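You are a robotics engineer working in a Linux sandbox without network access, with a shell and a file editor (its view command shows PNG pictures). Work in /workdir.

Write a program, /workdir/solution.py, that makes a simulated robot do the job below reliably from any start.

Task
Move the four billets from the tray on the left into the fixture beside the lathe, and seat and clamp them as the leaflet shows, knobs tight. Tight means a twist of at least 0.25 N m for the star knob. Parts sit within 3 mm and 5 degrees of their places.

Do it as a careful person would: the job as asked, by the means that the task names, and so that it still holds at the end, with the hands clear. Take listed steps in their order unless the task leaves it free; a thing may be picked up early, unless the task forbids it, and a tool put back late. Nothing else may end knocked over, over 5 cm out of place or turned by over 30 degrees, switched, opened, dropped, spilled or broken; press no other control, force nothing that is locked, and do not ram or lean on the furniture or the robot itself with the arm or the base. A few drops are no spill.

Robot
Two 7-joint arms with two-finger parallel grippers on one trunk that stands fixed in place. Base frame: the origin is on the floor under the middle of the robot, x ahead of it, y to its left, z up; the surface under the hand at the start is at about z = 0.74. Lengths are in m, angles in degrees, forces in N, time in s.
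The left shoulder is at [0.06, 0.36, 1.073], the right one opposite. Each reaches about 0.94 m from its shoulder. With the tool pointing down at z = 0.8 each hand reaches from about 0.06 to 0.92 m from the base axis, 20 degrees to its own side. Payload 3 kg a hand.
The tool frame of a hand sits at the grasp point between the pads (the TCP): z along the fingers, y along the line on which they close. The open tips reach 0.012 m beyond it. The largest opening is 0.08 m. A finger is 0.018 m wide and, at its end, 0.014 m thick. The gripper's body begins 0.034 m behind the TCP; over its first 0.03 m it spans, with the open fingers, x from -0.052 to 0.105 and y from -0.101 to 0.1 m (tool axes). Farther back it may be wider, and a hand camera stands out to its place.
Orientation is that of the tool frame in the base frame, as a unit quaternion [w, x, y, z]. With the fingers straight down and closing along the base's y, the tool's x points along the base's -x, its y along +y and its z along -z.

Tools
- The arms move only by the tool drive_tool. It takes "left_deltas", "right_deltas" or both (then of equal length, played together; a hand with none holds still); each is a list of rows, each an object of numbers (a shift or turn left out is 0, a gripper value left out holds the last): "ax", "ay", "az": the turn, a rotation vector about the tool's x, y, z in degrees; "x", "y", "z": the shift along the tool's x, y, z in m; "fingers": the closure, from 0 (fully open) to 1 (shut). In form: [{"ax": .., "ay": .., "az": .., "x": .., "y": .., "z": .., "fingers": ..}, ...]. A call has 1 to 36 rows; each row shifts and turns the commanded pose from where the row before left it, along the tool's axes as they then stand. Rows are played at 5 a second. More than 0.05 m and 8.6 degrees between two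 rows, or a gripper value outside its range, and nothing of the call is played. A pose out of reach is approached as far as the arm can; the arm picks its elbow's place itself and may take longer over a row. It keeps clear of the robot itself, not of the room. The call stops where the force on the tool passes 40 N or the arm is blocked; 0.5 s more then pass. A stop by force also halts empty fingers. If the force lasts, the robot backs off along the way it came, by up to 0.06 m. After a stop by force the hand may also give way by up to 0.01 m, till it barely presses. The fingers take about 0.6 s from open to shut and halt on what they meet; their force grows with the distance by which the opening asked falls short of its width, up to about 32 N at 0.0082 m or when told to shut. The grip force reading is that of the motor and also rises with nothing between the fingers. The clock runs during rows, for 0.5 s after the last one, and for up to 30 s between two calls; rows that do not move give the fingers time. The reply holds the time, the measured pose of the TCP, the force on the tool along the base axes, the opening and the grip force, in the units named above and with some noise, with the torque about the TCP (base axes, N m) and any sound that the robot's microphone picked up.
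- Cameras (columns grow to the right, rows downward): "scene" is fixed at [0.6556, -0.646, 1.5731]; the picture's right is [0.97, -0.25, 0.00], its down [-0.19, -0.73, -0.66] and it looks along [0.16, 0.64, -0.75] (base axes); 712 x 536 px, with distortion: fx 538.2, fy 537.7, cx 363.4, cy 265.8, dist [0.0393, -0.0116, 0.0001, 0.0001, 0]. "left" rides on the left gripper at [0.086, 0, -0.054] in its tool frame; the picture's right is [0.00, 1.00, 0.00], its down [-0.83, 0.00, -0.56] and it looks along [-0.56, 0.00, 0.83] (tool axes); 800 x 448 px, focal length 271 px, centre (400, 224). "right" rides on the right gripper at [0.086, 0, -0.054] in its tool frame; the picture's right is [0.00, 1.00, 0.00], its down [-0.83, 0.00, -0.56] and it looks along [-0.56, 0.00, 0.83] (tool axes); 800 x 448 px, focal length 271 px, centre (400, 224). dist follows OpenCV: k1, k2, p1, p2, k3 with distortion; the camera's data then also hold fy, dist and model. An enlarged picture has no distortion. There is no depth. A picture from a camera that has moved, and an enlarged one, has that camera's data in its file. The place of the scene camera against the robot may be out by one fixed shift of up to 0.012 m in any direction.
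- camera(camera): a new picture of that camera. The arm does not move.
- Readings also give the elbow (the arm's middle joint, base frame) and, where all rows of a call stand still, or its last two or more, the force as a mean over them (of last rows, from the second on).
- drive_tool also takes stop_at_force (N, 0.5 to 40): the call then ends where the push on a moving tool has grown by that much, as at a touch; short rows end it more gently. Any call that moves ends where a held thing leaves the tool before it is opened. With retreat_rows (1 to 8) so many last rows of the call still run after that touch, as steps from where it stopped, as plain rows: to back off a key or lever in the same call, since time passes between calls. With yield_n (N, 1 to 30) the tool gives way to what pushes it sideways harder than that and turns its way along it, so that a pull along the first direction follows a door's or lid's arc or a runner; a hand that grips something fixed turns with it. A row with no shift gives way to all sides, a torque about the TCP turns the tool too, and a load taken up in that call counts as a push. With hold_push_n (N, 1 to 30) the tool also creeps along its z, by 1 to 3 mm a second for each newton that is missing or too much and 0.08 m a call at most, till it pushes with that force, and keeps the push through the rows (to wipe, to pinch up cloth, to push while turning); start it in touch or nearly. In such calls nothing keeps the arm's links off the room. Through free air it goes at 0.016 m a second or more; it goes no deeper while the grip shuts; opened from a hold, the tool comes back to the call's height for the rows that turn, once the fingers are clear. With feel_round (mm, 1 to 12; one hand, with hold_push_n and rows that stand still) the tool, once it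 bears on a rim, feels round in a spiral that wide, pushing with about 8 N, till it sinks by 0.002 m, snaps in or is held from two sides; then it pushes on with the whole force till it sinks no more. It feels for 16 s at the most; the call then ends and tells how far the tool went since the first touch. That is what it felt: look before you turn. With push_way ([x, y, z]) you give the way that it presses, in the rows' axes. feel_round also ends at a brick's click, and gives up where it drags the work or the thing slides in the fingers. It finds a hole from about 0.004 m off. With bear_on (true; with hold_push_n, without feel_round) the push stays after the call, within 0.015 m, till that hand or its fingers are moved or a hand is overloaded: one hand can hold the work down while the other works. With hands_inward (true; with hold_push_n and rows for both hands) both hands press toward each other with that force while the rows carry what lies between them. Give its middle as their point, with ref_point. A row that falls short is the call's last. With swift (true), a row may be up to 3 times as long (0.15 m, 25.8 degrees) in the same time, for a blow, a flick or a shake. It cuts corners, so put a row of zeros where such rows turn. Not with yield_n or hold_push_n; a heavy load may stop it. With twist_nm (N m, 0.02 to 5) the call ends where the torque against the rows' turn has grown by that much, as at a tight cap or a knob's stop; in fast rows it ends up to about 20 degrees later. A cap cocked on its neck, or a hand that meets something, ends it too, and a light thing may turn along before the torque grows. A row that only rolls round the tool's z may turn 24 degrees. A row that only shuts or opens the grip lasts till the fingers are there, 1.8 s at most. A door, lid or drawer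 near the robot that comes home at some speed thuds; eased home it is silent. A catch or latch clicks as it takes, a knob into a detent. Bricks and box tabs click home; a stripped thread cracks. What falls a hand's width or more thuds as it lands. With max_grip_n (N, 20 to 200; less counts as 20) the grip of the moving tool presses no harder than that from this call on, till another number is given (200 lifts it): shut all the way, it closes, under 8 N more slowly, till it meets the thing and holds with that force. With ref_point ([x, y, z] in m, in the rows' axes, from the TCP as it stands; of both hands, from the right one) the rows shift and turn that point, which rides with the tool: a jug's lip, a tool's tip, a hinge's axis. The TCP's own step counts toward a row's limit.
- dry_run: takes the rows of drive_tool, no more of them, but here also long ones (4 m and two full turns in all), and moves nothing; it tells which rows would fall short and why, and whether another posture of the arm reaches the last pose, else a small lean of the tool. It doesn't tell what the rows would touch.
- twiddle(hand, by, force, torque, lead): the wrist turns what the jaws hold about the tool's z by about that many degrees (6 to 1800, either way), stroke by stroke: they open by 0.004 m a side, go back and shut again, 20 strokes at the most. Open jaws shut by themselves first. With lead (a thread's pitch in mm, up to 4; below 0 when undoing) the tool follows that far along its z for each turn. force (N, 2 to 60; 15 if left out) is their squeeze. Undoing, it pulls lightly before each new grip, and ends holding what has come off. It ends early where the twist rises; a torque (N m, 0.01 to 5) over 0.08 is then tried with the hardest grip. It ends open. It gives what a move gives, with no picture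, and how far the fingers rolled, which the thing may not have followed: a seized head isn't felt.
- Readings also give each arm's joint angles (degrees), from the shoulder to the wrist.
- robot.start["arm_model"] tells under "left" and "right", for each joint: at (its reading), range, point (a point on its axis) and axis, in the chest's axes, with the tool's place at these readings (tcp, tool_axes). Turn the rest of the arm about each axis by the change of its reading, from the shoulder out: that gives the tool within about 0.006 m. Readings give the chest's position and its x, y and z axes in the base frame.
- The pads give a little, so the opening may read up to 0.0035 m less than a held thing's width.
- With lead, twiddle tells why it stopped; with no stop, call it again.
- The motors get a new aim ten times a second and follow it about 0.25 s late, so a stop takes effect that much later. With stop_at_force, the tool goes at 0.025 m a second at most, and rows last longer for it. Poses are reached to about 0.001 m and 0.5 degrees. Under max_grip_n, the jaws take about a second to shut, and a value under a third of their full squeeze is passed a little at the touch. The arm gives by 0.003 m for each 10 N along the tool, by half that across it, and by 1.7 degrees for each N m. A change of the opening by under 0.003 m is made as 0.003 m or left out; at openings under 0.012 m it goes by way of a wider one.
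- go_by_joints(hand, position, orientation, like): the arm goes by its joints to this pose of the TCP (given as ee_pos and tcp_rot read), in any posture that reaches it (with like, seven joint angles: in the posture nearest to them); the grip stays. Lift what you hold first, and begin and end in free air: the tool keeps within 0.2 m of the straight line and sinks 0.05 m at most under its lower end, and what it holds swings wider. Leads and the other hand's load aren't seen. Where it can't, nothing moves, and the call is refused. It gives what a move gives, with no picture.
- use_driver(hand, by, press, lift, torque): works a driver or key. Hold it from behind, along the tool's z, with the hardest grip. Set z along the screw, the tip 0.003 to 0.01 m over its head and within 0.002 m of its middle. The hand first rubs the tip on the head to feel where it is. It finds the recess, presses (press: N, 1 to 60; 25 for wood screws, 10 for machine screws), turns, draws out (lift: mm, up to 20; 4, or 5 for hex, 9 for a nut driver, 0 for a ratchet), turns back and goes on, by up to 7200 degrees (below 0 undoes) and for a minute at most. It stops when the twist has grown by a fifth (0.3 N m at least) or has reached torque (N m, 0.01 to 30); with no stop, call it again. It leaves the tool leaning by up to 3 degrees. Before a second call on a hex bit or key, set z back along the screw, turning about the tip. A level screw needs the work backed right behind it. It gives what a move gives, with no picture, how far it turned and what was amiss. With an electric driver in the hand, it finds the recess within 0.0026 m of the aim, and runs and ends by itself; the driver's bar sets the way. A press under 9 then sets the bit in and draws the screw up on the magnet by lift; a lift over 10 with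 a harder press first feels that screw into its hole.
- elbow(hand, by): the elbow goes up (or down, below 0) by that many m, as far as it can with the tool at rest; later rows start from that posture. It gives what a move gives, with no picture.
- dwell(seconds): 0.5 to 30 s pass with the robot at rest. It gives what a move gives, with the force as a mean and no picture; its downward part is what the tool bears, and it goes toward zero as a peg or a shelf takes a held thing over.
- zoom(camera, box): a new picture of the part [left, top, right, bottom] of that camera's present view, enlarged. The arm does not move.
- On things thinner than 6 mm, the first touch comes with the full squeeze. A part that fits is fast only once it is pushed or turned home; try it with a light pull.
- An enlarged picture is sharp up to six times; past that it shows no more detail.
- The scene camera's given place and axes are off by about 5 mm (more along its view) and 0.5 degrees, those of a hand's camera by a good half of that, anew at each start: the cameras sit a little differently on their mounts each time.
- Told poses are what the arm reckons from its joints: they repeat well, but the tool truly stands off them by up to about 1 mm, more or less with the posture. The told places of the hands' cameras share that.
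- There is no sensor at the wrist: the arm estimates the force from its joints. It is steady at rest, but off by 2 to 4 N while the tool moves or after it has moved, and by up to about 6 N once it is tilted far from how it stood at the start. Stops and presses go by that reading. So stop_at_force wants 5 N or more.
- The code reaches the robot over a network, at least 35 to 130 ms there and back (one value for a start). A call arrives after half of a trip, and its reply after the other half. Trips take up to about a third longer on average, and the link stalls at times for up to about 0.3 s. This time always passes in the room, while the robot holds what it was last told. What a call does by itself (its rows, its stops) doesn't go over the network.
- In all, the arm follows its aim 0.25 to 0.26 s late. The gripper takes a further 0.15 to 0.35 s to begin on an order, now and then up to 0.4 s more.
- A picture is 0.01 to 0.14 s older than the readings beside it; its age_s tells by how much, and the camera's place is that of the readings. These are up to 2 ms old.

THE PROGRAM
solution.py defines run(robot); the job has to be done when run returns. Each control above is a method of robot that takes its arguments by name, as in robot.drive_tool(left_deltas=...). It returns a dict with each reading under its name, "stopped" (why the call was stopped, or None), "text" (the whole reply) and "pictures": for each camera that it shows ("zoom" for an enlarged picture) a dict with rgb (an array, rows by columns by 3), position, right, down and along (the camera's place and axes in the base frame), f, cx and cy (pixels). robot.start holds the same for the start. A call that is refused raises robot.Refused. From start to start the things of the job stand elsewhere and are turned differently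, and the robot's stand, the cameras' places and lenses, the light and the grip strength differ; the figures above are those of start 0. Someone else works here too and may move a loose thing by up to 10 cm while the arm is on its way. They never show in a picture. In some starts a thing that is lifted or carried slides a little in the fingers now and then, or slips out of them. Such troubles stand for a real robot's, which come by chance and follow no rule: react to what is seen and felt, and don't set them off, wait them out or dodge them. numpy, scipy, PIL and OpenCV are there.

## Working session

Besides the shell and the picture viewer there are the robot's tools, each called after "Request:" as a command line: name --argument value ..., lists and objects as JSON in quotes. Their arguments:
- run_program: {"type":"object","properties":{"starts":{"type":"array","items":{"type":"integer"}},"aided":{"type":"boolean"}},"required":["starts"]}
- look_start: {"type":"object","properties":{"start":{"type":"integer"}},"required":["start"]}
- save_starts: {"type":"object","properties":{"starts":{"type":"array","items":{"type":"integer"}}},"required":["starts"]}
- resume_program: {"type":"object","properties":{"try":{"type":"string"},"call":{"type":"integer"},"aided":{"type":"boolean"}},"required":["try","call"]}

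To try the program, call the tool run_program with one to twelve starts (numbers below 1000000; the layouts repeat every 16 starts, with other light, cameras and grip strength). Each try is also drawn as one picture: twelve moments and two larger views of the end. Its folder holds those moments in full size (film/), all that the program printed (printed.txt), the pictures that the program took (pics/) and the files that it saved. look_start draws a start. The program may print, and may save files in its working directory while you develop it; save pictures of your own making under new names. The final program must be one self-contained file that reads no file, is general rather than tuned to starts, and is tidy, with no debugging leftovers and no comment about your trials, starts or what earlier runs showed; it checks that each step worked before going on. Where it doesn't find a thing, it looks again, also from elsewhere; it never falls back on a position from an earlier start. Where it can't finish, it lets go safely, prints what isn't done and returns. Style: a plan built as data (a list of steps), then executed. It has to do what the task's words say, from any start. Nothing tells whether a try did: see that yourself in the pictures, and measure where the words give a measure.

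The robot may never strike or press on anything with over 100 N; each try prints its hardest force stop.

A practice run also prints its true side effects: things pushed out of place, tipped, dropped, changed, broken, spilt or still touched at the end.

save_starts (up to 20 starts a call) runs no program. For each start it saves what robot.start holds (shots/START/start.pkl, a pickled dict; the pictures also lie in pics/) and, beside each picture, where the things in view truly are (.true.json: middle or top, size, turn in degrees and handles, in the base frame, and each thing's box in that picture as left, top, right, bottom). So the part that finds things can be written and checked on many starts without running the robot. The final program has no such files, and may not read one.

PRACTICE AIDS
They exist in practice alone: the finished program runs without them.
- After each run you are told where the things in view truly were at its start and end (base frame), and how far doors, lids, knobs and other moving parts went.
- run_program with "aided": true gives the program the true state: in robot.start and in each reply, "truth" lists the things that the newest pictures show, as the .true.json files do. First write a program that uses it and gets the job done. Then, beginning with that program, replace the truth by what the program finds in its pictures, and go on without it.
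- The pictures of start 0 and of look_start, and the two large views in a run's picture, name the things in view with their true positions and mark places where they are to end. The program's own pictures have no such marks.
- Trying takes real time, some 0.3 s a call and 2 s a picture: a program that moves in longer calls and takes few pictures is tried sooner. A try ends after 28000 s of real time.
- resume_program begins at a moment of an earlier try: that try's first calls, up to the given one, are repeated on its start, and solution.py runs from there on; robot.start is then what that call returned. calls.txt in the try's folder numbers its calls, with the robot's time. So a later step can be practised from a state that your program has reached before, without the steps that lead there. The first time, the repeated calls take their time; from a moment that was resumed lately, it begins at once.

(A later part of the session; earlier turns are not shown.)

View /workdir/tmp/m0.png

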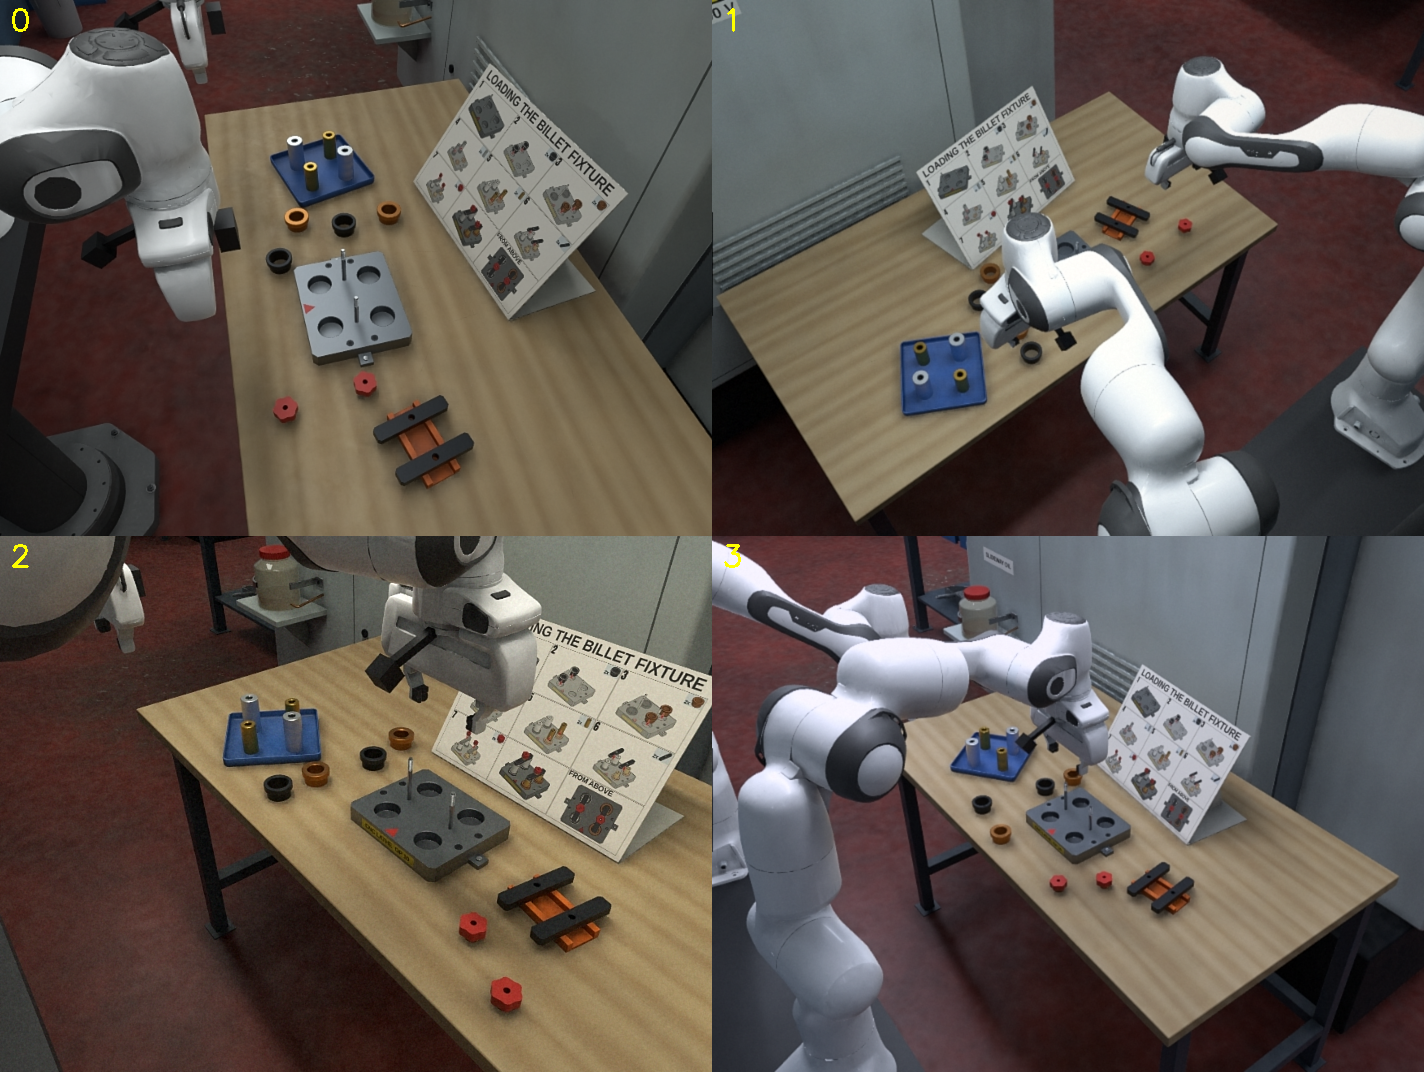

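View /workdir/tmp/m1.png

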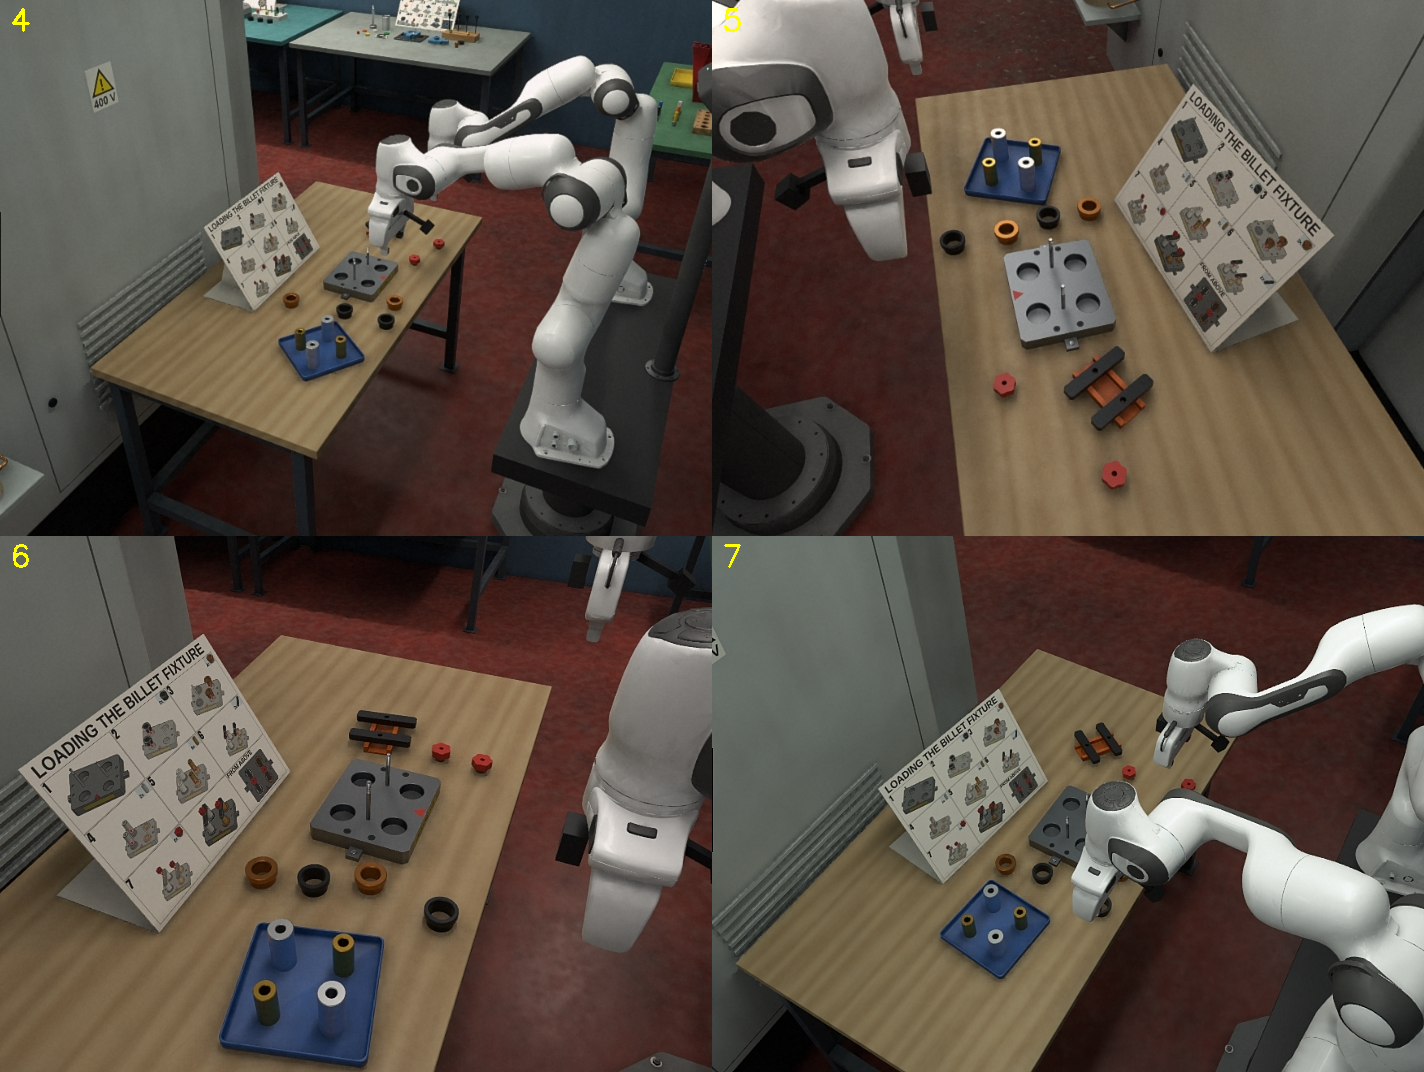

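View /workdir/tmp/m2.png

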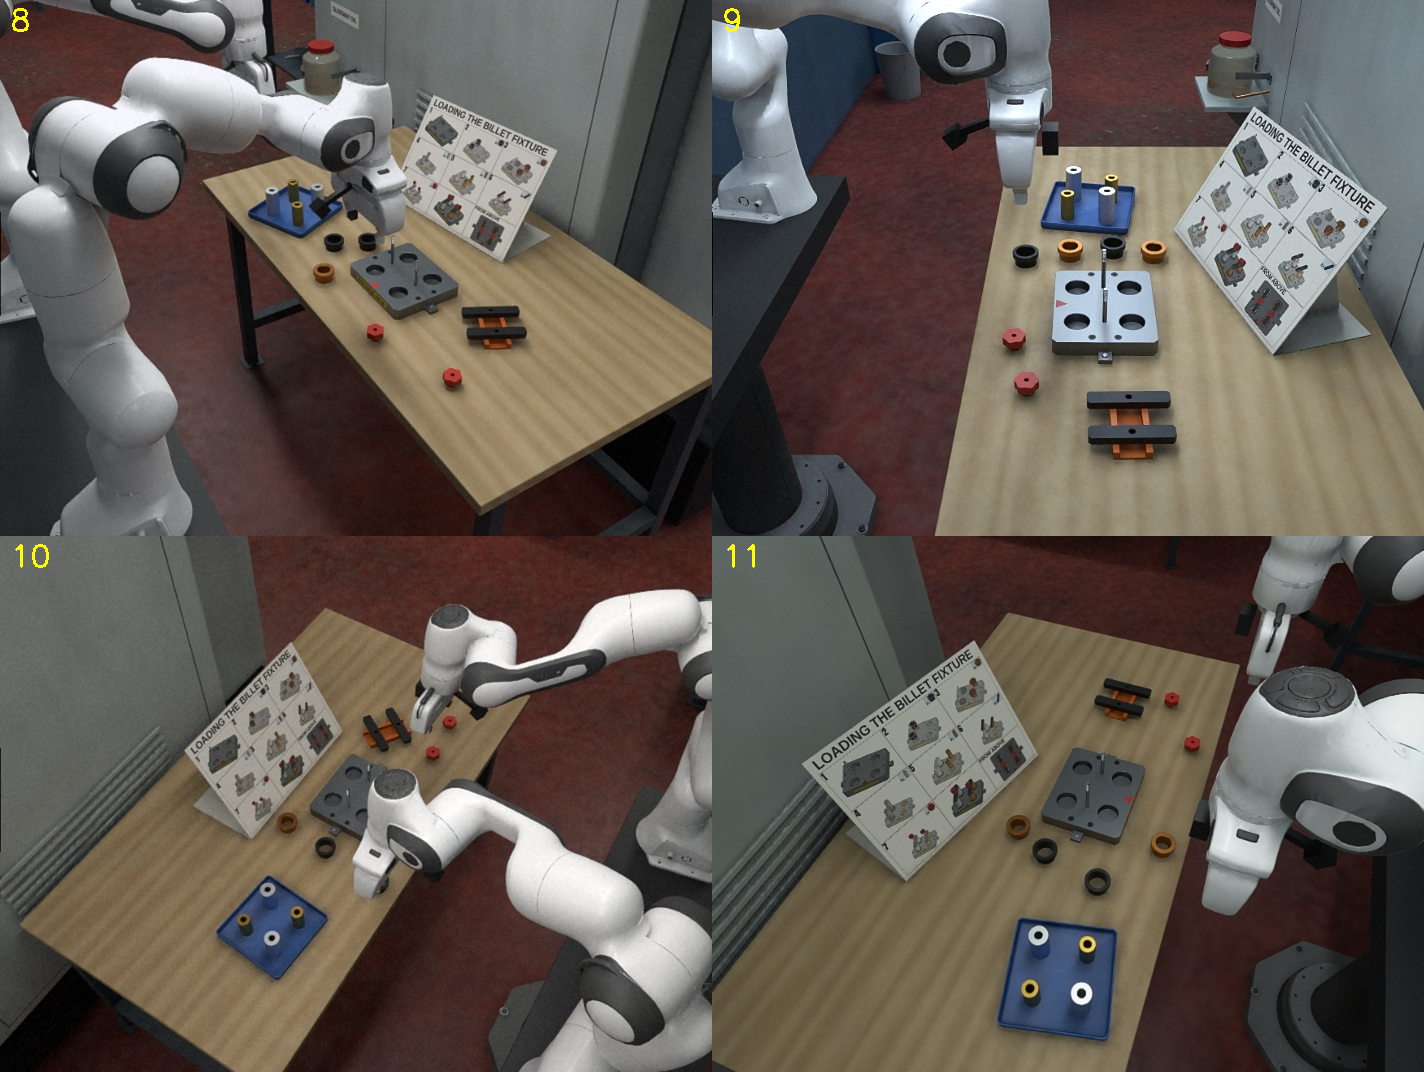

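View /workdir/tmp/m3.png

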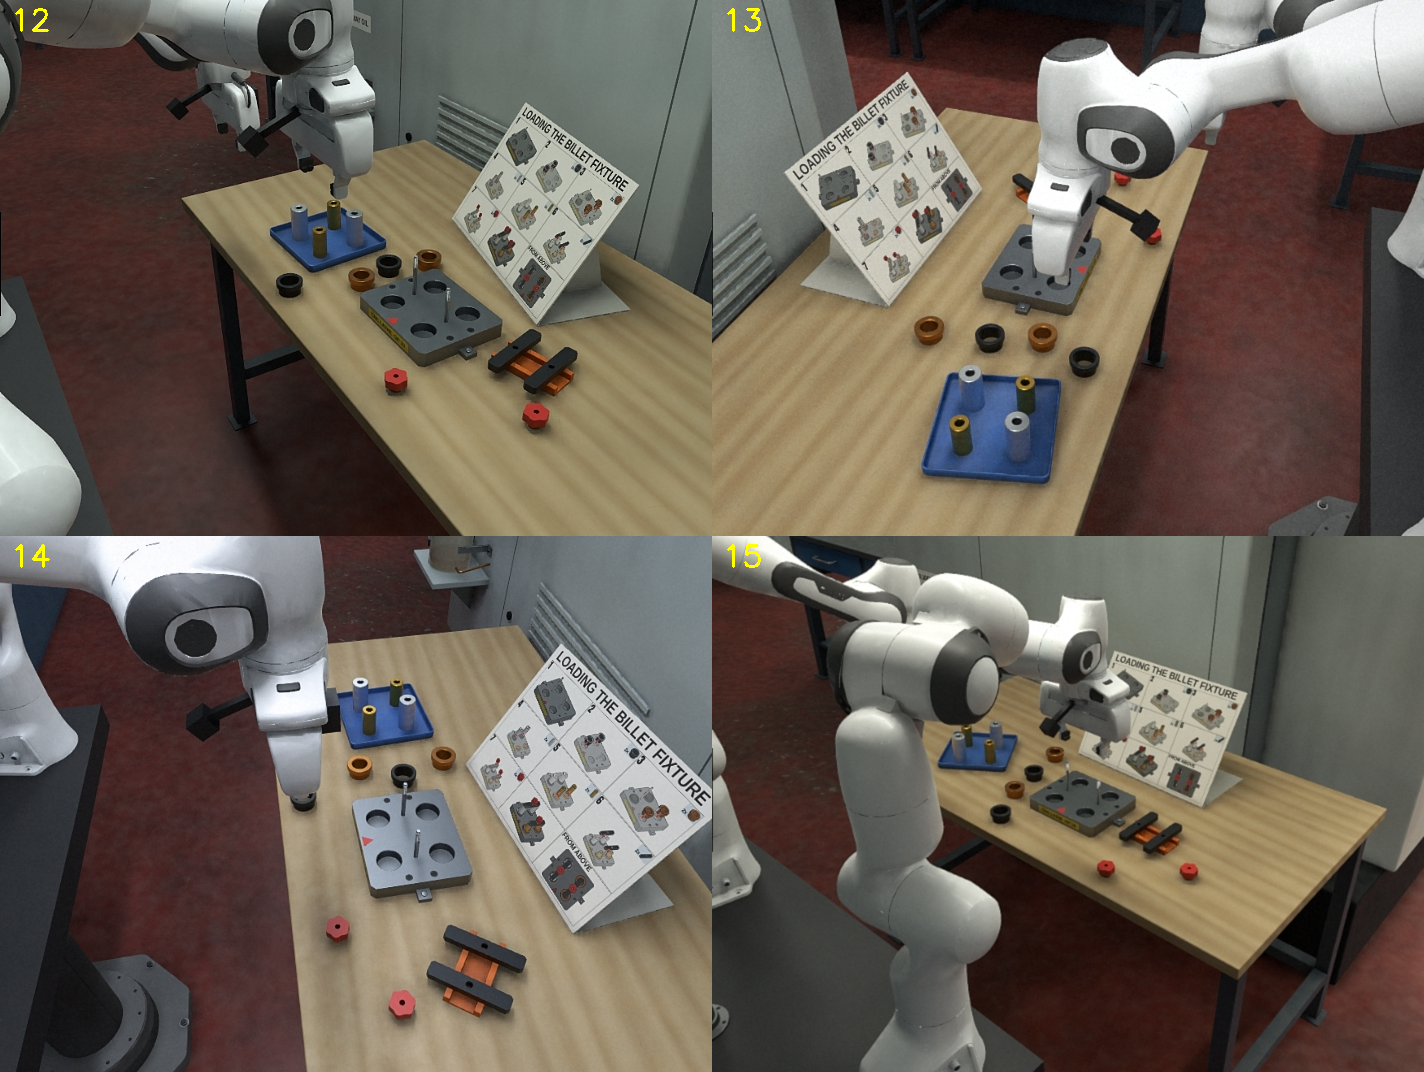

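```bash
cd /workdir; python3 -c "
import json, numpy as np, collections
R=collections.defaultdict(list)
for s in range(16):
    T={}
    for c in ['scene','left','right']:
        for t in json.load(open(f'shots/{s}/pics/000_{c}.true.json'))['things']:
            T[(t['name'],tuple(t['centre']))]=t
    for t in T.values(): R[t['name']].append(t['centre']+[t['yaw']])
    print(s,len(T),' '.join(f\"{t['name'][:3]}({t['centre'][0]:.2f},{t['centre'][1]:.2f})\" for t in sorted(T.values(),key=lambda t:t['name']) if 'bush' in t['name'] or 'knob' in t['name'] or 'rest' in t['name'] or 'tray' in t['name']))
for k,v in R.items():
    v=np.array(v); print(k,len(v),v.min(0),v.max(0))
"; cat shots/0/pics/000_left.json; ls shots/0/pics
```

```text
0 14 bla(0.67,0.09) bla(0.81,0.16) blu(0.81,0.36) bro(0.72,0.20) bro(0.92,0.17) sta(0.63,-0.23) sta(0.77,-0.22) str(0.83,-0.33)
1 13 bla(0.64,0.15) bla(0.84,0.17) bro(0.71,0.14) bro(0.89,0.10) sta(0.68,-0.25) sta(0.70,-0.41) str(0.82,-0.29)
2 14 bla(0.63,0.19) bla(0.83,0.16) blu(0.72,0.36) bro(0.71,0.18) bro(0.92,0.18) sta(0.67,-0.26) sta(0.62,-0.36) str(0.78,-0.30)
3 14 bla(0.63,0.16) bla(0.80,0.12) blu(0.78,0.34) bro(0.60,0.03) bro(0.89,0.12) sta(0.62,-0.20) sta(0.70,-0.25) str(0.79,-0.34)
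4 14 bla(0.60,0.14) bla(0.74,0.15) blu(0.72,0.34) bro(0.62,0.04) bro(0.92,0.17) sta(0.66,-0.21) sta(0.62,-0.35) str(0.83,-0.35)
5 13 bla(0.60,0.12) bla(0.80,0.14) blu(0.76,0.32) bro(0.71,0.12) bro(0.90,0.15) sta(0.65,-0.22) sta(0.79,-0.41)
6 13 bla(0.61,0.14) bla(0.81,0.15) blu(0.74,0.33) bro(0.73,0.12) bro(0.90,0.17) sta(0.72,-0.25) sta(0.63,-0.25)
7 12 bla(0.61,0.13) bla(0.78,0.12) bro(0.62,0.01) bro(0.88,0.14) sta(0.75,-0.28) sta(0.59,-0.32)
8 14 bla(0.71,0.17) bla(0.79,0.12) blu(0.70,0.36) bro(0.63,0.07) bro(0.89,0.20) sta(0.62,-0.18) sta(0.68,-0.38) str(0.86,-0.29)
9 14 bla(0.63,0.12) bla(0.80,0.16) blu(0.76,0.33) bro(0.72,0.14) bro(0.89,0.14) sta(0.62,-0.14) sta(0.65,-0.24) str(0.81,-0.32)
10 14 bla(0.61,0.14) bla(0.77,0.13) blu(0.76,0.36) bro(0.60,0.01) bro(0.89,0.12) sta(0.68,-0.28) sta(0.70,-0.40) str(0.83,-0.28)
11 13 bla(0.70,0.16) bla(0.83,0.13) blu(0.70,0.35) bro(0.60,0.03) bro(0.90,0.09) sta(0.61,-0.27) sta(0.69,-0.41)
12 13 bla(0.60,0.17) bla(0.80,0.13) blu(0.76,0.30) bro(0.73,0.11) bro(0.89,0.10) sta(0.63,-0.17) sta(0.77,-0.35)
13 13 bla(0.63,0.17) bla(0.80,0.17) blu(0.72,0.33) bro(0.72,0.14) bro(0.91,0.18) sta(0.60,-0.22) sta(0.71,-0.41)
14 12 bla(0.60,0.09) bla(0.81,0.12) bro(0.72,0.16) bro(0.90,0.15) sta(0.62,-0.21) sta(0.70,-0.35)
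15 14 bla(0.61,0.07) bla(0.80,0.14) blu(0.80,0.35) bro(0.71,0.12) bro(0.92,0.17) sta(0.61,-0.27) sta(0.72,-0.41) str(0.78,-0.26)
black seat bush 32 [ 5.96e-01  6.60e-02  7.54e-01 -1.26e+02] [  0.839   0.186   0.754 -65.   ]
long aluminium billet 32 [   0.649    0.253    0.781 -126.   ] [  0.858   0.418   0.781 -53.   ]
strap clamp 32 [   0.776   -0.401    0.759 -127.   ] [  0.898  -0.218   0.759 -63.   ]
bronze seat bush 32 [ 5.96e-01  1.50e-02  7.54e-01 -1.26e+02] [  0.918   0.197   0.754 -55.   ]
short brass billet 32 [   0.66     0.254    0.775 -126.   ] [  0.85    0.422   0.775 -53.   ]
star knob 32 [   0.588   -0.412    0.753 -120.   ] [  0.787  -0.135   0.753 -52.   ]
blue billet tray 13 [   0.704    0.298    0.75  -126.   ] [  0.806   0.365   0.75  -53.   ]
strap rest 9 [   0.777   -0.354    0.748 -127.   ] [  0.856  -0.262   0.748 -69.   ]
{"position": [0.5134, 0.2423, 1.1663], "right": [0.0006, 1.0, 0.0007], "down": [0.8265, -0.0009, 0.5631], "along": [0.5631, 0.0002, -0.8265], "f": 270.8, "cx": 400.0, "cy": 224.0, "age_s": 0.043}000_left.json
000_left.png
000_left.true.json
000_right.json
000_right.png
000_right.true.json
000_scene.json
000_scene.png
000_scene.true.json
```

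```bash
cd /workdir; cat > tmp/ortho.py <<'EOF'
import pickle, numpy as np, cv2
def project(p, X):
    d = X - np.asarray(p['position'])
    z = d @ np.asarray(p['along'])
    x = d @ np.asarray(p['right'])/z; y = d @ np.asarray(p['down'])/z
    if 'dist' in p:
        k=p['dist']; r2=x*x+y*y; g=1+k[0]*r2+k[1]*r2*r2
        x=x*g;y=y*g
    return p['cx']+p['f']*x, p['cy']+p.get('fy',p['f'])*y
def ortho(p, z, x0,x1,y0,y1,res):
    xs=np.arange(x1,x0,-res); ys=np.arange(y1,y0,-res)
    X=np.stack(np.broadcast_arrays(xs[:,None],ys[None,:],z),-1)
    u,v=project(p,X)
    return cv2.remap(p['rgb'],u.astype(np.float32),v.astype(np.float32),cv2.INTER_LINEAR)
if __name__=='__main__':
    ims=[]
    for s in range(16):
        d=pickle.load(open(f'shots/{s}/start.pkl','rb'))
        im=ortho(d['pictures']['right'],0.77,0.65,0.95,-0.25,0.12,0.001).copy()
        for x in (0.7,0.8,0.9): cv2.line(im,(0,int((0.95-x)*1000)),(400,int((0.95-x)*1000)),(0,255,0),1)
        for y in (0,-0.1): cv2.line(im,(int((0.12-y)*1000),0),(int((0.12-y)*1000),400),(0,255,0),1)
        cv2.putText(im,str(s),(10,30),0,1,(255,255,0),2)
        ims.append(im)
    m=np.vstack([np.hstack(ims[4*i:4*i+4]) for i in range(4)])
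    cv2.imwrite('tmp/o.png',m[:,:,::-1])
EOF
python3 tmp/ortho.py
```

```text
(no output)
```

View /workdir/tmp/o.png

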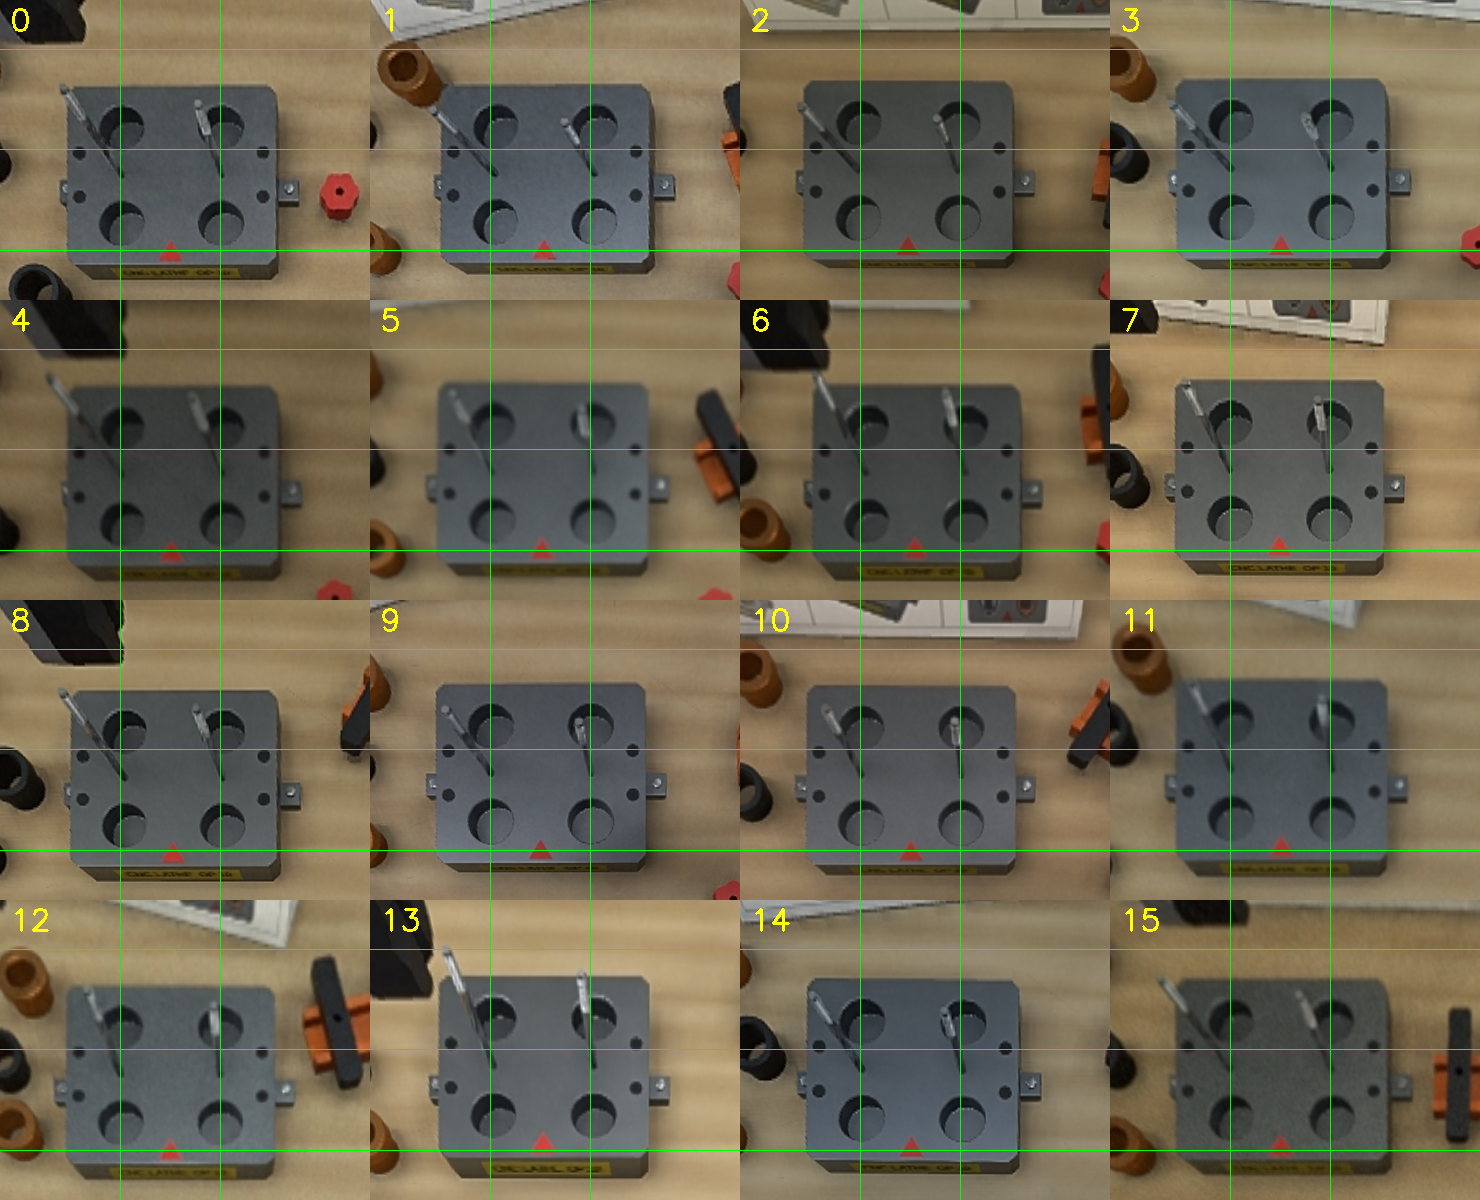

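```bash
cd /workdir; cat > tmp/kin.py <<'EOF'
import pickle, numpy as np
from scipy.spatial.transform import Rotation as Rot
from scipy.optimize import least_squares
d=pickle.load(open('/workdir/shots/0/start.pkl','rb'))
def fk(m,q,all=False):
    R=np.eye(3); t=np.zeros(3); pts=[]
    for a,p,dq in zip(m['axis'],m['point'],np.radians(np.array(q)-m['at'])):
        a=np.array(a)/np.linalg.norm(a); p=np.array(p)
        pts.append(R@p+t+[0,0,1.073])
        Ri=Rot.from_rotvec(a*dq).as_matrix()
        t=t+R@(p-Ri@p); R=R@Ri
    P=R@np.array(m['tcp'])+t+[0,0,1.073]
    T=R@np.array(m['tool_axes']).T
    return (P,T,pts) if all else (P,T)
def ik(m,P,T,q0=None):
    lo,hi=np.array(m['range']).T
    q0=np.array(m['at']) if q0 is None else q0
    def f(q):
        p,t=fk(m,q)
        return np.r_[(p-P)*1000,np.degrees(Rot.from_matrix(t@T.T).as_rotvec())*3,1e-4*(q-q0)]
    r=least_squares(f,q0,bounds=(lo,hi))
    return r.x,np.linalg.norm(r.fun[:3]),np.linalg.norm(r.fun[3:6])/3
DOWN=np.diag([-1.,1,-1])
def pose(yaw,tilt,az=None):
    az=yaw if az is None else az
    ax=np.array([np.sin(np.radians(az)),-np.cos(np.radians(az)),0])
    return Rot.from_rotvec(ax*np.radians(tilt)).as_matrix()@Rot.from_euler('z',yaw,degrees=True).as_matrix()@DOWN
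if __name__=='__main__':
    m=d['arm_model']['left']
    for z in (0.755,0.78,0.8,0.83,0.86,0.9,0.95,1.0):
        out=[]
        for tilt in (0,5,10,15,20,25,30,35,40,50,60):
            T=pose(0,tilt)
            q,e,a=ik(m,np.array([1.0,0.36,z]),T)
            lo,hi=0.7,1.0
            for _ in range(10):
                mid=(lo+hi)/2
                q,e,a=ik(m,np.array([0.06+mid,0.36,z]),T)
                if e<0.1: lo=mid
                else: hi=mid
            out.append(f'{tilt}:{lo:.3f}')
        print(z,*out)
EOF
time python3 tmp/kin.py
```

```text
0.755 0:0.799 5:0.815 10:0.830 15:0.844 20:0.856 25:0.867 30:0.875 35:0.882 40:0.887 50:0.889 60:0.881
0.78 0:0.802 5:0.819 10:0.834 15:0.849 20:0.861 25:0.872 30:0.882 35:0.889 40:0.894 50:0.897 60:0.892
0.8 0:0.804 5:0.821 10:0.837 15:0.851 20:0.865 25:0.876 30:0.886 35:0.893 40:0.899 50:0.904 60:0.899
0.83 0:0.807 5:0.824 10:0.840 15:0.855 20:0.868 25:0.881 30:0.891 35:0.900 40:0.906 50:0.912 60:0.909
0.86 0:0.808 5:0.825 10:0.842 15:0.857 20:0.871 25:0.884 30:0.895 35:0.904 40:0.911 50:0.919 60:0.918
0.9 0:0.807 5:0.825 10:0.842 15:0.858 20:0.873 25:0.886 30:0.898 35:0.908 40:0.916 50:0.926 60:0.928
0.95 0:0.803 5:0.821 10:0.839 15:0.856 20:0.872 25:0.886 30:0.899 35:0.910 40:0.919 50:0.932 60:0.936
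1.0 0:0.795 5:0.814 10:0.833 15:0.850 20:0.867 25:0.883 30:0.896 35:0.909 40:0.919 50:0.934 60:0.941
real	1m24.480s
user	1m24.050s
sys	0m0.206s
```

```bash
cd /workdir; cat > solution.py <<'EOF'
import numpy as np, pickle
from scipy.spatial.transform import Rotation as Rot
DOWN=np.diag([-1.,1,-1])
def pose(yaw,tilt,az=None):
    az=yaw if az is None else az
    ax=np.array([np.sin(np.radians(az)),-np.cos(np.radians(az)),0])
    return Rot.from_rotvec(ax*np.radians(tilt)).as_matrix()@Rot.from_euler('z',yaw,degrees=True).as_matrix()@DOWN
class A:
    def __init__(s,robot): s.r=robot; s.last=robot.start
    def get(s,h):
        q=s.last[h+'_tcp_rot']
        return np.array(s.last[h+'_ee_pos']),Rot.from_quat(q[1:]+q[:1]).as_matrix()
    def move(s,h,P,T,f=None,step=0.04,**kw):
        p,R=s.get(h); P=np.array(P)
        w=Rot.from_matrix(R.T@T).as_rotvec()
        n=int(max(1,np.ceil(np.linalg.norm(P-p)/step),np.ceil(np.degrees(np.linalg.norm(w))/8)))
        rows=[]
        for i in range(n):
            d=(R@Rot.from_rotvec(w*i/n).as_matrix()).T@(P-p)/n
            row=dict(zip(['x','y','z','ax','ay','az'],map(float,np.r_[d,np.degrees(w)/n])))
            if f is not None: row['fingers']=f
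            rows.append(row)
        s.last=getattr(s.r,'drive_tool')(**{h+'_deltas':rows},**kw)
        p,R=s.get(h)
        print(h,'to',P,'err',np.round((p-P)*1000,1),np.round(np.degrees(Rot.from_matrix(R@T.T).as_rotvec()),2),s.last['stopped'],s.last[h+'_joint angles'],s.last[h+'_contact_force'],list(s.last.get('pictures',{})),s.last['time'])
        return s.last
def run(robot):
    a=A(robot)
    a.move('left',[0.55,0.40,1.05],pose(0,0))
    a.move('right',[0.74,-0.05,0.95],pose(0,0))
    print(a.last['text'])
    r=robot.camera(camera='right'); print(r)
    robot.zoom(camera='right',box=[270,130,530,300])
    a.move('right',[0.74,-0.05,0.95],pose(0,35))
    robot.camera(camera='right')
    robot.zoom(camera='right',box=[200,130,600,448])
    a.move('right',[0.76,-0.33,0.86],pose(0,0))
    robot.camera(camera='right')
    a.move('right',[0.70,-0.22,0.80],pose(0,20))
    robot.camera(camera='right')
    a.move('right',[0.60,-0.35,1.0],pose(0,0))
    a.move('left',[0.70,0.15,0.86],pose(0,0))
    robot.camera(camera='left')
    a.move('left',[0.80,0.17,0.86],pose(-13,30))
    robot.camera(camera='left')
    a.move('left',[0.90,0.17,0.82],pose(-13,45))
    robot.camera(camera='left')
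    a.move('left',[0.917,0.168,0.81],pose(-13,45))
    a.move('left',[0.94,0.165,0.81],pose(-13,45))
    print(a.last['text'])
    a.move('left',[0.76,0.2,0.9],pose(-13,20))
    a.move('left',[0.778,0.0,0.9],pose(-25,0))
    a.move('left',[0.778,0.0,0.88],pose(-25,0))
    robot.camera(camera='left')
    print(a.last['text'])
EOF
```

```text
(no output)
```

Request:
run_program --starts '[0]' --aided true

```text
start 0: the program ran to its end; ended at 23 s after 24 calls; force stops 0; side effects: none; picture: runs/003_start0/film.png
truly, at the start (base frame, m): black seat bush middle [0.667, 0.09, 0.754], turned -76.0 degrees; long aluminium billet middle [0.754, 0.39, 0.781], turned -77.0 degrees; black seat bush middle [0.815, 0.157, 0.754], turned -118.0 degrees; long aluminium billet middle [0.858, 0.326, 0.781], turned -77.0 degrees; strap clamp middle [0.82, -0.298, 0.759], turned -77.0 degrees; bronze seat bush middle [0.721, 0.197, 0.754], turned -86.0 degrees; short brass billet middle [0.774, 0.306, 0.775], turned -77.0 degrees; bronze seat bush middle [0.917, 0.168, 0.754], turned -96.0 degrees; short brass billet middle [0.838, 0.41, 0.775], turned -77.0 degrees; strap clamp middle [0.836, -0.367, 0.759], turned -77.0 degrees; star knob middle [0.63, -0.232, 0.753], turned -57.0 degrees; star knob middle [0.765, -0.219, 0.753], turned -89.0 degrees; blue billet tray middle [0.806, 0.358, 0.75], turned -77.0 degrees; strap rest middle [0.828, -0.333, 0.748], turned -77.0 degrees
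truly, at the end (base frame, m): black seat bush middle [0.667, 0.09, 0.754], turned -76.0 degrees; black seat bush middle [0.815, 0.157, 0.754], turned -118.0 degrees; long aluminium billet middle [0.858, 0.326, 0.781], turned -77.0 degrees; strap clamp middle [0.82, -0.298, 0.759], turned -77.0 degrees; bronze seat bush middle [0.721, 0.197, 0.754], turned -86.0 degrees; short brass billet middle [0.774, 0.306, 0.775], turned -77.0 degrees; bronze seat bush middle [0.917, 0.168, 0.754], turned -96.0 degrees; strap clamp middle [0.836, -0.367, 0.759], turned -77.0 degrees; star knob middle [0.63, -0.232, 0.753], turned -57.0 degrees; star knob middle [0.765, -0.219, 0.753], turned -89.0 degrees; strap rest middle [0.828, -0.333, 0.748], turned -77.0 degrees; billet fixture leaflet middle [1.126, 0.07, 0.873], turned -83.0 degrees; blue billet tray middle [0.806, 0.358, 0.75], turned -77.0 degrees
r [-0.8  0.5  0.6] [-0.19 -0.2  -0.12] None [11.4, 44.0, 2.5, 97.2, -9.5, 8.7, 8.7] [-1.7, 0.5, 0.0] [] 15.0
left to [0.9  0.17 0.82] err [ 0.4  0.1 -0.6] [ 0.38  0.24 -0.15] None [10.7, 67.6, 1.6, 67.2, -9.5, 0.5, 7.0] [-1.0, -0.1, 0.6] [] 16.5
left to [0.917 0.168 0.81 ] err [0.3 0.2 0.6] [-0.28 -0.09 -0.17] None [9.8, 73.4, 3.5, 57.7, -9.3, 3.8, 5.5] [-0.9, -0.6, 0.4] [] 17.3
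left to [0.94  0.165 0.81 ] err [-0.1  0.4 -0.2] [-0.24 -0.05  0.35] None [10.2, 83.2, 4.6, 39.1, -8.3, 12.7, 3.7] [0.0, 0.5, -0.1] [] 18.2
time: 18.2
left_ee_pos: [0.9399, 0.1654, 0.8098]
left_tcp_rot: [0.381, 0.101, 0.918, -0.044]
left_contact_force: [0.0, 0.5, -0.1]
left_moment: [0.07, -0.07, -0.12]
left_grip_width: 0.0799
left_grasp_force: 0.1
left_joint angles: [10.2, 83.2, 4.6, 39.1, -8.3, 12.7, 3.7]
left_elbow: [0.377, 0.296, 1.0291]
right_ee_pos: [0.6015, -0.3496, 1.0007]
right_tcp_rot: [-0.003, -0.001, 1.0, -0.002]
right_contact_force: [-0.3, -2.4, -0.7]
right_moment: [0.42, 0.02, 0.09]
right_grip_width: 0.0799
right_grasp_force: 0.1
right_joint angles: [-5.3, 3.8, 6.5, 124.7, -0.7, 51.9, 1.6]
right_elbow: [0.1631, -0.3599, 1.383]
left joints allow a turn about the tool's z of: [230.0, -130.0]
chest position: [-0.0001, 0.0, 1.073]
chest axes: [[1.0, 0.0, 0.0], [0.0, 1.0, 0.0], [0.0, 0.0, 1.0]]
left to [0.76 0.2  0.9 ] err [-0.7 -0.4 -0.7] [ 0.14 -0.19  0.2 ] None [7.0, 33.8, 6.1, 103.8, -8.0, 22.7, 5.4] [-0.9, 0.1, 0.0] [] 20.3
left to [0.778 0.    0.9  ] err [-0.4 -0.2  0. ] [-0.11  0.02 -0.18] None [23.0, 66.5, 9.2, 38.5, -8.6, 75.5, 3.7] [-0.1, 0.1, 0.5] [] 22.3
left to [0.778 0.    0.88 ] err [ 0.6 -0.9  0. ] [ 0.36  0.04 -0.18] None [23.5, 69.1, 8.8, 36.5, -8.9, 74.9, 3.8] [-0.4, 0.0, -0.3] [] 23.2
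time: 23.2
left_ee_pos: [0.7786, -0.0009, 0.88]
left_tcp_rot: [-0.001, 0.218, 0.976, 0.003]
left_contact_force: [-0.4, 0.0, -0.3]
left_moment: [0.21, -0.1, -0.06]
left_grip_width: 0.0799
left_grasp_force: 0.0
left_joint angles: [23.5, 69.1, 8.8, 36.5, -8.9, 74.9, 3.8]
left_elbow: [0.3521, 0.219, 1.1099]
right_ee_pos: [0.6015, -0.3495, 1.0007]
right_tcp_rot: [-0.003, 0.0, 1.0, -0.002]
right_contact_force: [-1.5, -1.6, -0.9]
right_moment: [0.16, -0.03, 0.23]
right_grip_width: 0.0799
right_grasp_force: 0.1
right_joint angles: [-5.3, 3.8, 6.5, 124.7, -0.7, 51.9, 1.6]
right_elbow: [0.1631, -0.3599, 1.383]
left joints allow a turn about the tool's z of: [220.0, -120.0]
chest position: [-0.0001, 0.0001, 1.073]
chest axes: [[1.0, 0.0, 0.0], [0.0, 1.0, -0.0001], [0.0, 0.0001, 1.0]]
```

```bash
cd /workdir; grep -v "^left_\|^right_\|^chest" runs/003_start0/printed.txt | cut -c1-400 | head -60; ls runs/003_start0/pics; cat runs/003_start0/calls.txt
```

```text
left to [0.55 0.4  1.05] err [-0.6  0.1 -0.1] [-0.11 -0.11 -0.11] None [0.7, -8.3, -5.3, 131.4, -0.8, 56.8, -4.3] [-0.6, -1.9, 0.5] [] 1.6
right to [ 0.74 -0.05  0.95] err [ 0.1 -0.3  0. ] [-0.11  0.23 -0.11] None [19.1, 43.8, 7.9, 71.5, -6.0, 65.3, 27.4] [-0.6, -1.8, -1.4] [] 3.5
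time: 3.5
right joints allow a turn about the tool's z of: [100.0, -250.0]
{'stopped': None, 'text': 'taken', 'taken': '', 'truth': [{'name': 'black seat bush', 'centre': [0.667, 0.09, 0.754], 'size': [0.052, 0.052, 0.028], 'yaw': -76.0, 'tilt': 0, 'foot_top_z': [0.74, 0.768]}, {'name': 'long aluminium billet', 'centre': [0.754, 0.39, 0.781], 'size': [0.036, 0.036, 0.075], 'yaw': -77.0, 'tilt': 0, 'foot_top_z': [0.744, 0.819]}, {'name': 'black seat bush', 'centre': [0.81
        [120,  98,  75],
        [116,  95,  73],
        ...,
        [120, 105,  77],
        [123, 111,  82],
        [124, 109,  84]],

       [[120, 103,  78],
        [121, 104,  78],
        [120, 100,  74],
        ...,
        [124, 106,  82],
        [122, 109,  82],
        [120, 106,  79]],

       [[122, 107,  79],
        [120, 102,  74],
        [120, 101,  75],
        ...,
        [125, 108,  84],
        [125, 112,  84],
        [129, 114,  85]],

       ...,

       [[ 15,  19,  23],
        [  8,  13,  18],
        [  7,  12,  17],
        ...,
        [ 74,  78,  76],
        [ 73,  78,  75],
        [ 70,  75,  74]],

       [[  8,  16,  20],
        [  7,  15,  21],
        [  7,  15,  20],
        ...,
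        [ 77,  79,  76],
        [ 76,  79,  76],
        [ 75,  80,  78]],

       [[  6,  15,  19],
        [  8,  18,  21],
        [  7,  17,  20],
        ...,
        [ 72,  76,  72],
        [ 69,  74,  73],
        [ 68,  75,  73]]], shape=(448, 800, 3), dtype=uint8)}}}
right to [ 0.74 -0.05  0.95] err [ 0.2 -0.1  0.3] [ 0.07 -0.17  0.14] None [34.0, 32.5, -11.3, 101.9, -32.1, 16.3, 54.6] [-1.7, 0.4, -2.3] [] 5.2
right to [ 0.76 -0.33  0.86] err [-0.1  0.5  0.6] [0.11 0.   0.23] None [-3.9, 41.2, 7.7, 90.2, -6.6, 49.0, 5.9] [-0.6, -0.7, -0.1] [] 7.5
right to [ 0.7  -0.22  0.8 ] err [-0.1  0.2 -1. ] [ 0.06 -0.28 -0.34] None [14.7, 37.9, -3.7, 115.4, -16.2, 7.2, 28.2] [-0.3, -1.3, -0.1] [] 9.0
right to [ 0.6  -0.35  1.  ] err [1.4 0.7 0.5] [0.   0.23 0.11] None [-5.4, 3.7, 6.5, 124.9, -0.6, 51.6, 1.5] [0.4, -2.0, -0.2] [] 11.0
left to [0.7  0.15 0.86] err [ 0.7 -0.4  0. ] [0.11 0.11 0.  ] None [15.4, 36.7, 3.2, 97.8, -2.8, 45.7, 19.9] [0.0, -0.5, 0.9] [] 13.4
left to [0.8  0.17 0.86] err [-0.8  0.5  0.6] [-0.19 -0.2  -0.12] None [11.4, 44.0, 2.5, 97.2, -9.5, 8.7, 8.7] [-1.7, 0.5, 0.0] [] 15.0
left to [0.9  0.17 0.82] err [ 0.4  0.1 -0.6] [ 0.38  0.24 -0.15] None [10.7, 67.6, 1.6, 67.2, -9.5, 0.5, 7.0] [-1.0, -0.1, 0.6] [] 16.5
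000_left.json
000_left.png
000_right.json
000_right.png
000_scene.json
000_scene.png
003_right.json
003_right.png
004_zoom.json
004_zoom.png
007_right.json
007_right.png
008_zoom.json
008_zoom.png
010_right.json
010_right.png
012_right.json
012_right.png
016_left.json
016_left.png
018_left.json
018_left.png
021_left.json
021_left.png
028_left.json
028_left.png
1 1.6 s drive_tool
2 3.5 s drive_tool
3 3.6 s camera
4 3.7 s zoom
5 5.2 s drive_tool
6 5.3 s camera
7 5.4 s zoom
8 7.5 s drive_tool
9 7.6 s camera
10 9.0 s drive_tool
11 9.0 s camera
12 11.0 s drive_tool
13 13.4 s drive_tool
14 13.4 s camera
15 15.0 s drive_tool
16 15.1 s camera
17 16.5 s drive_tool
18 16.6 s camera
19 17.3 s drive_tool
20 18.2 s drive_tool
21 20.3 s drive_tool
22 22.3 s drive_tool
23 23.2 s drive_tool
24 23.3 s camera
```

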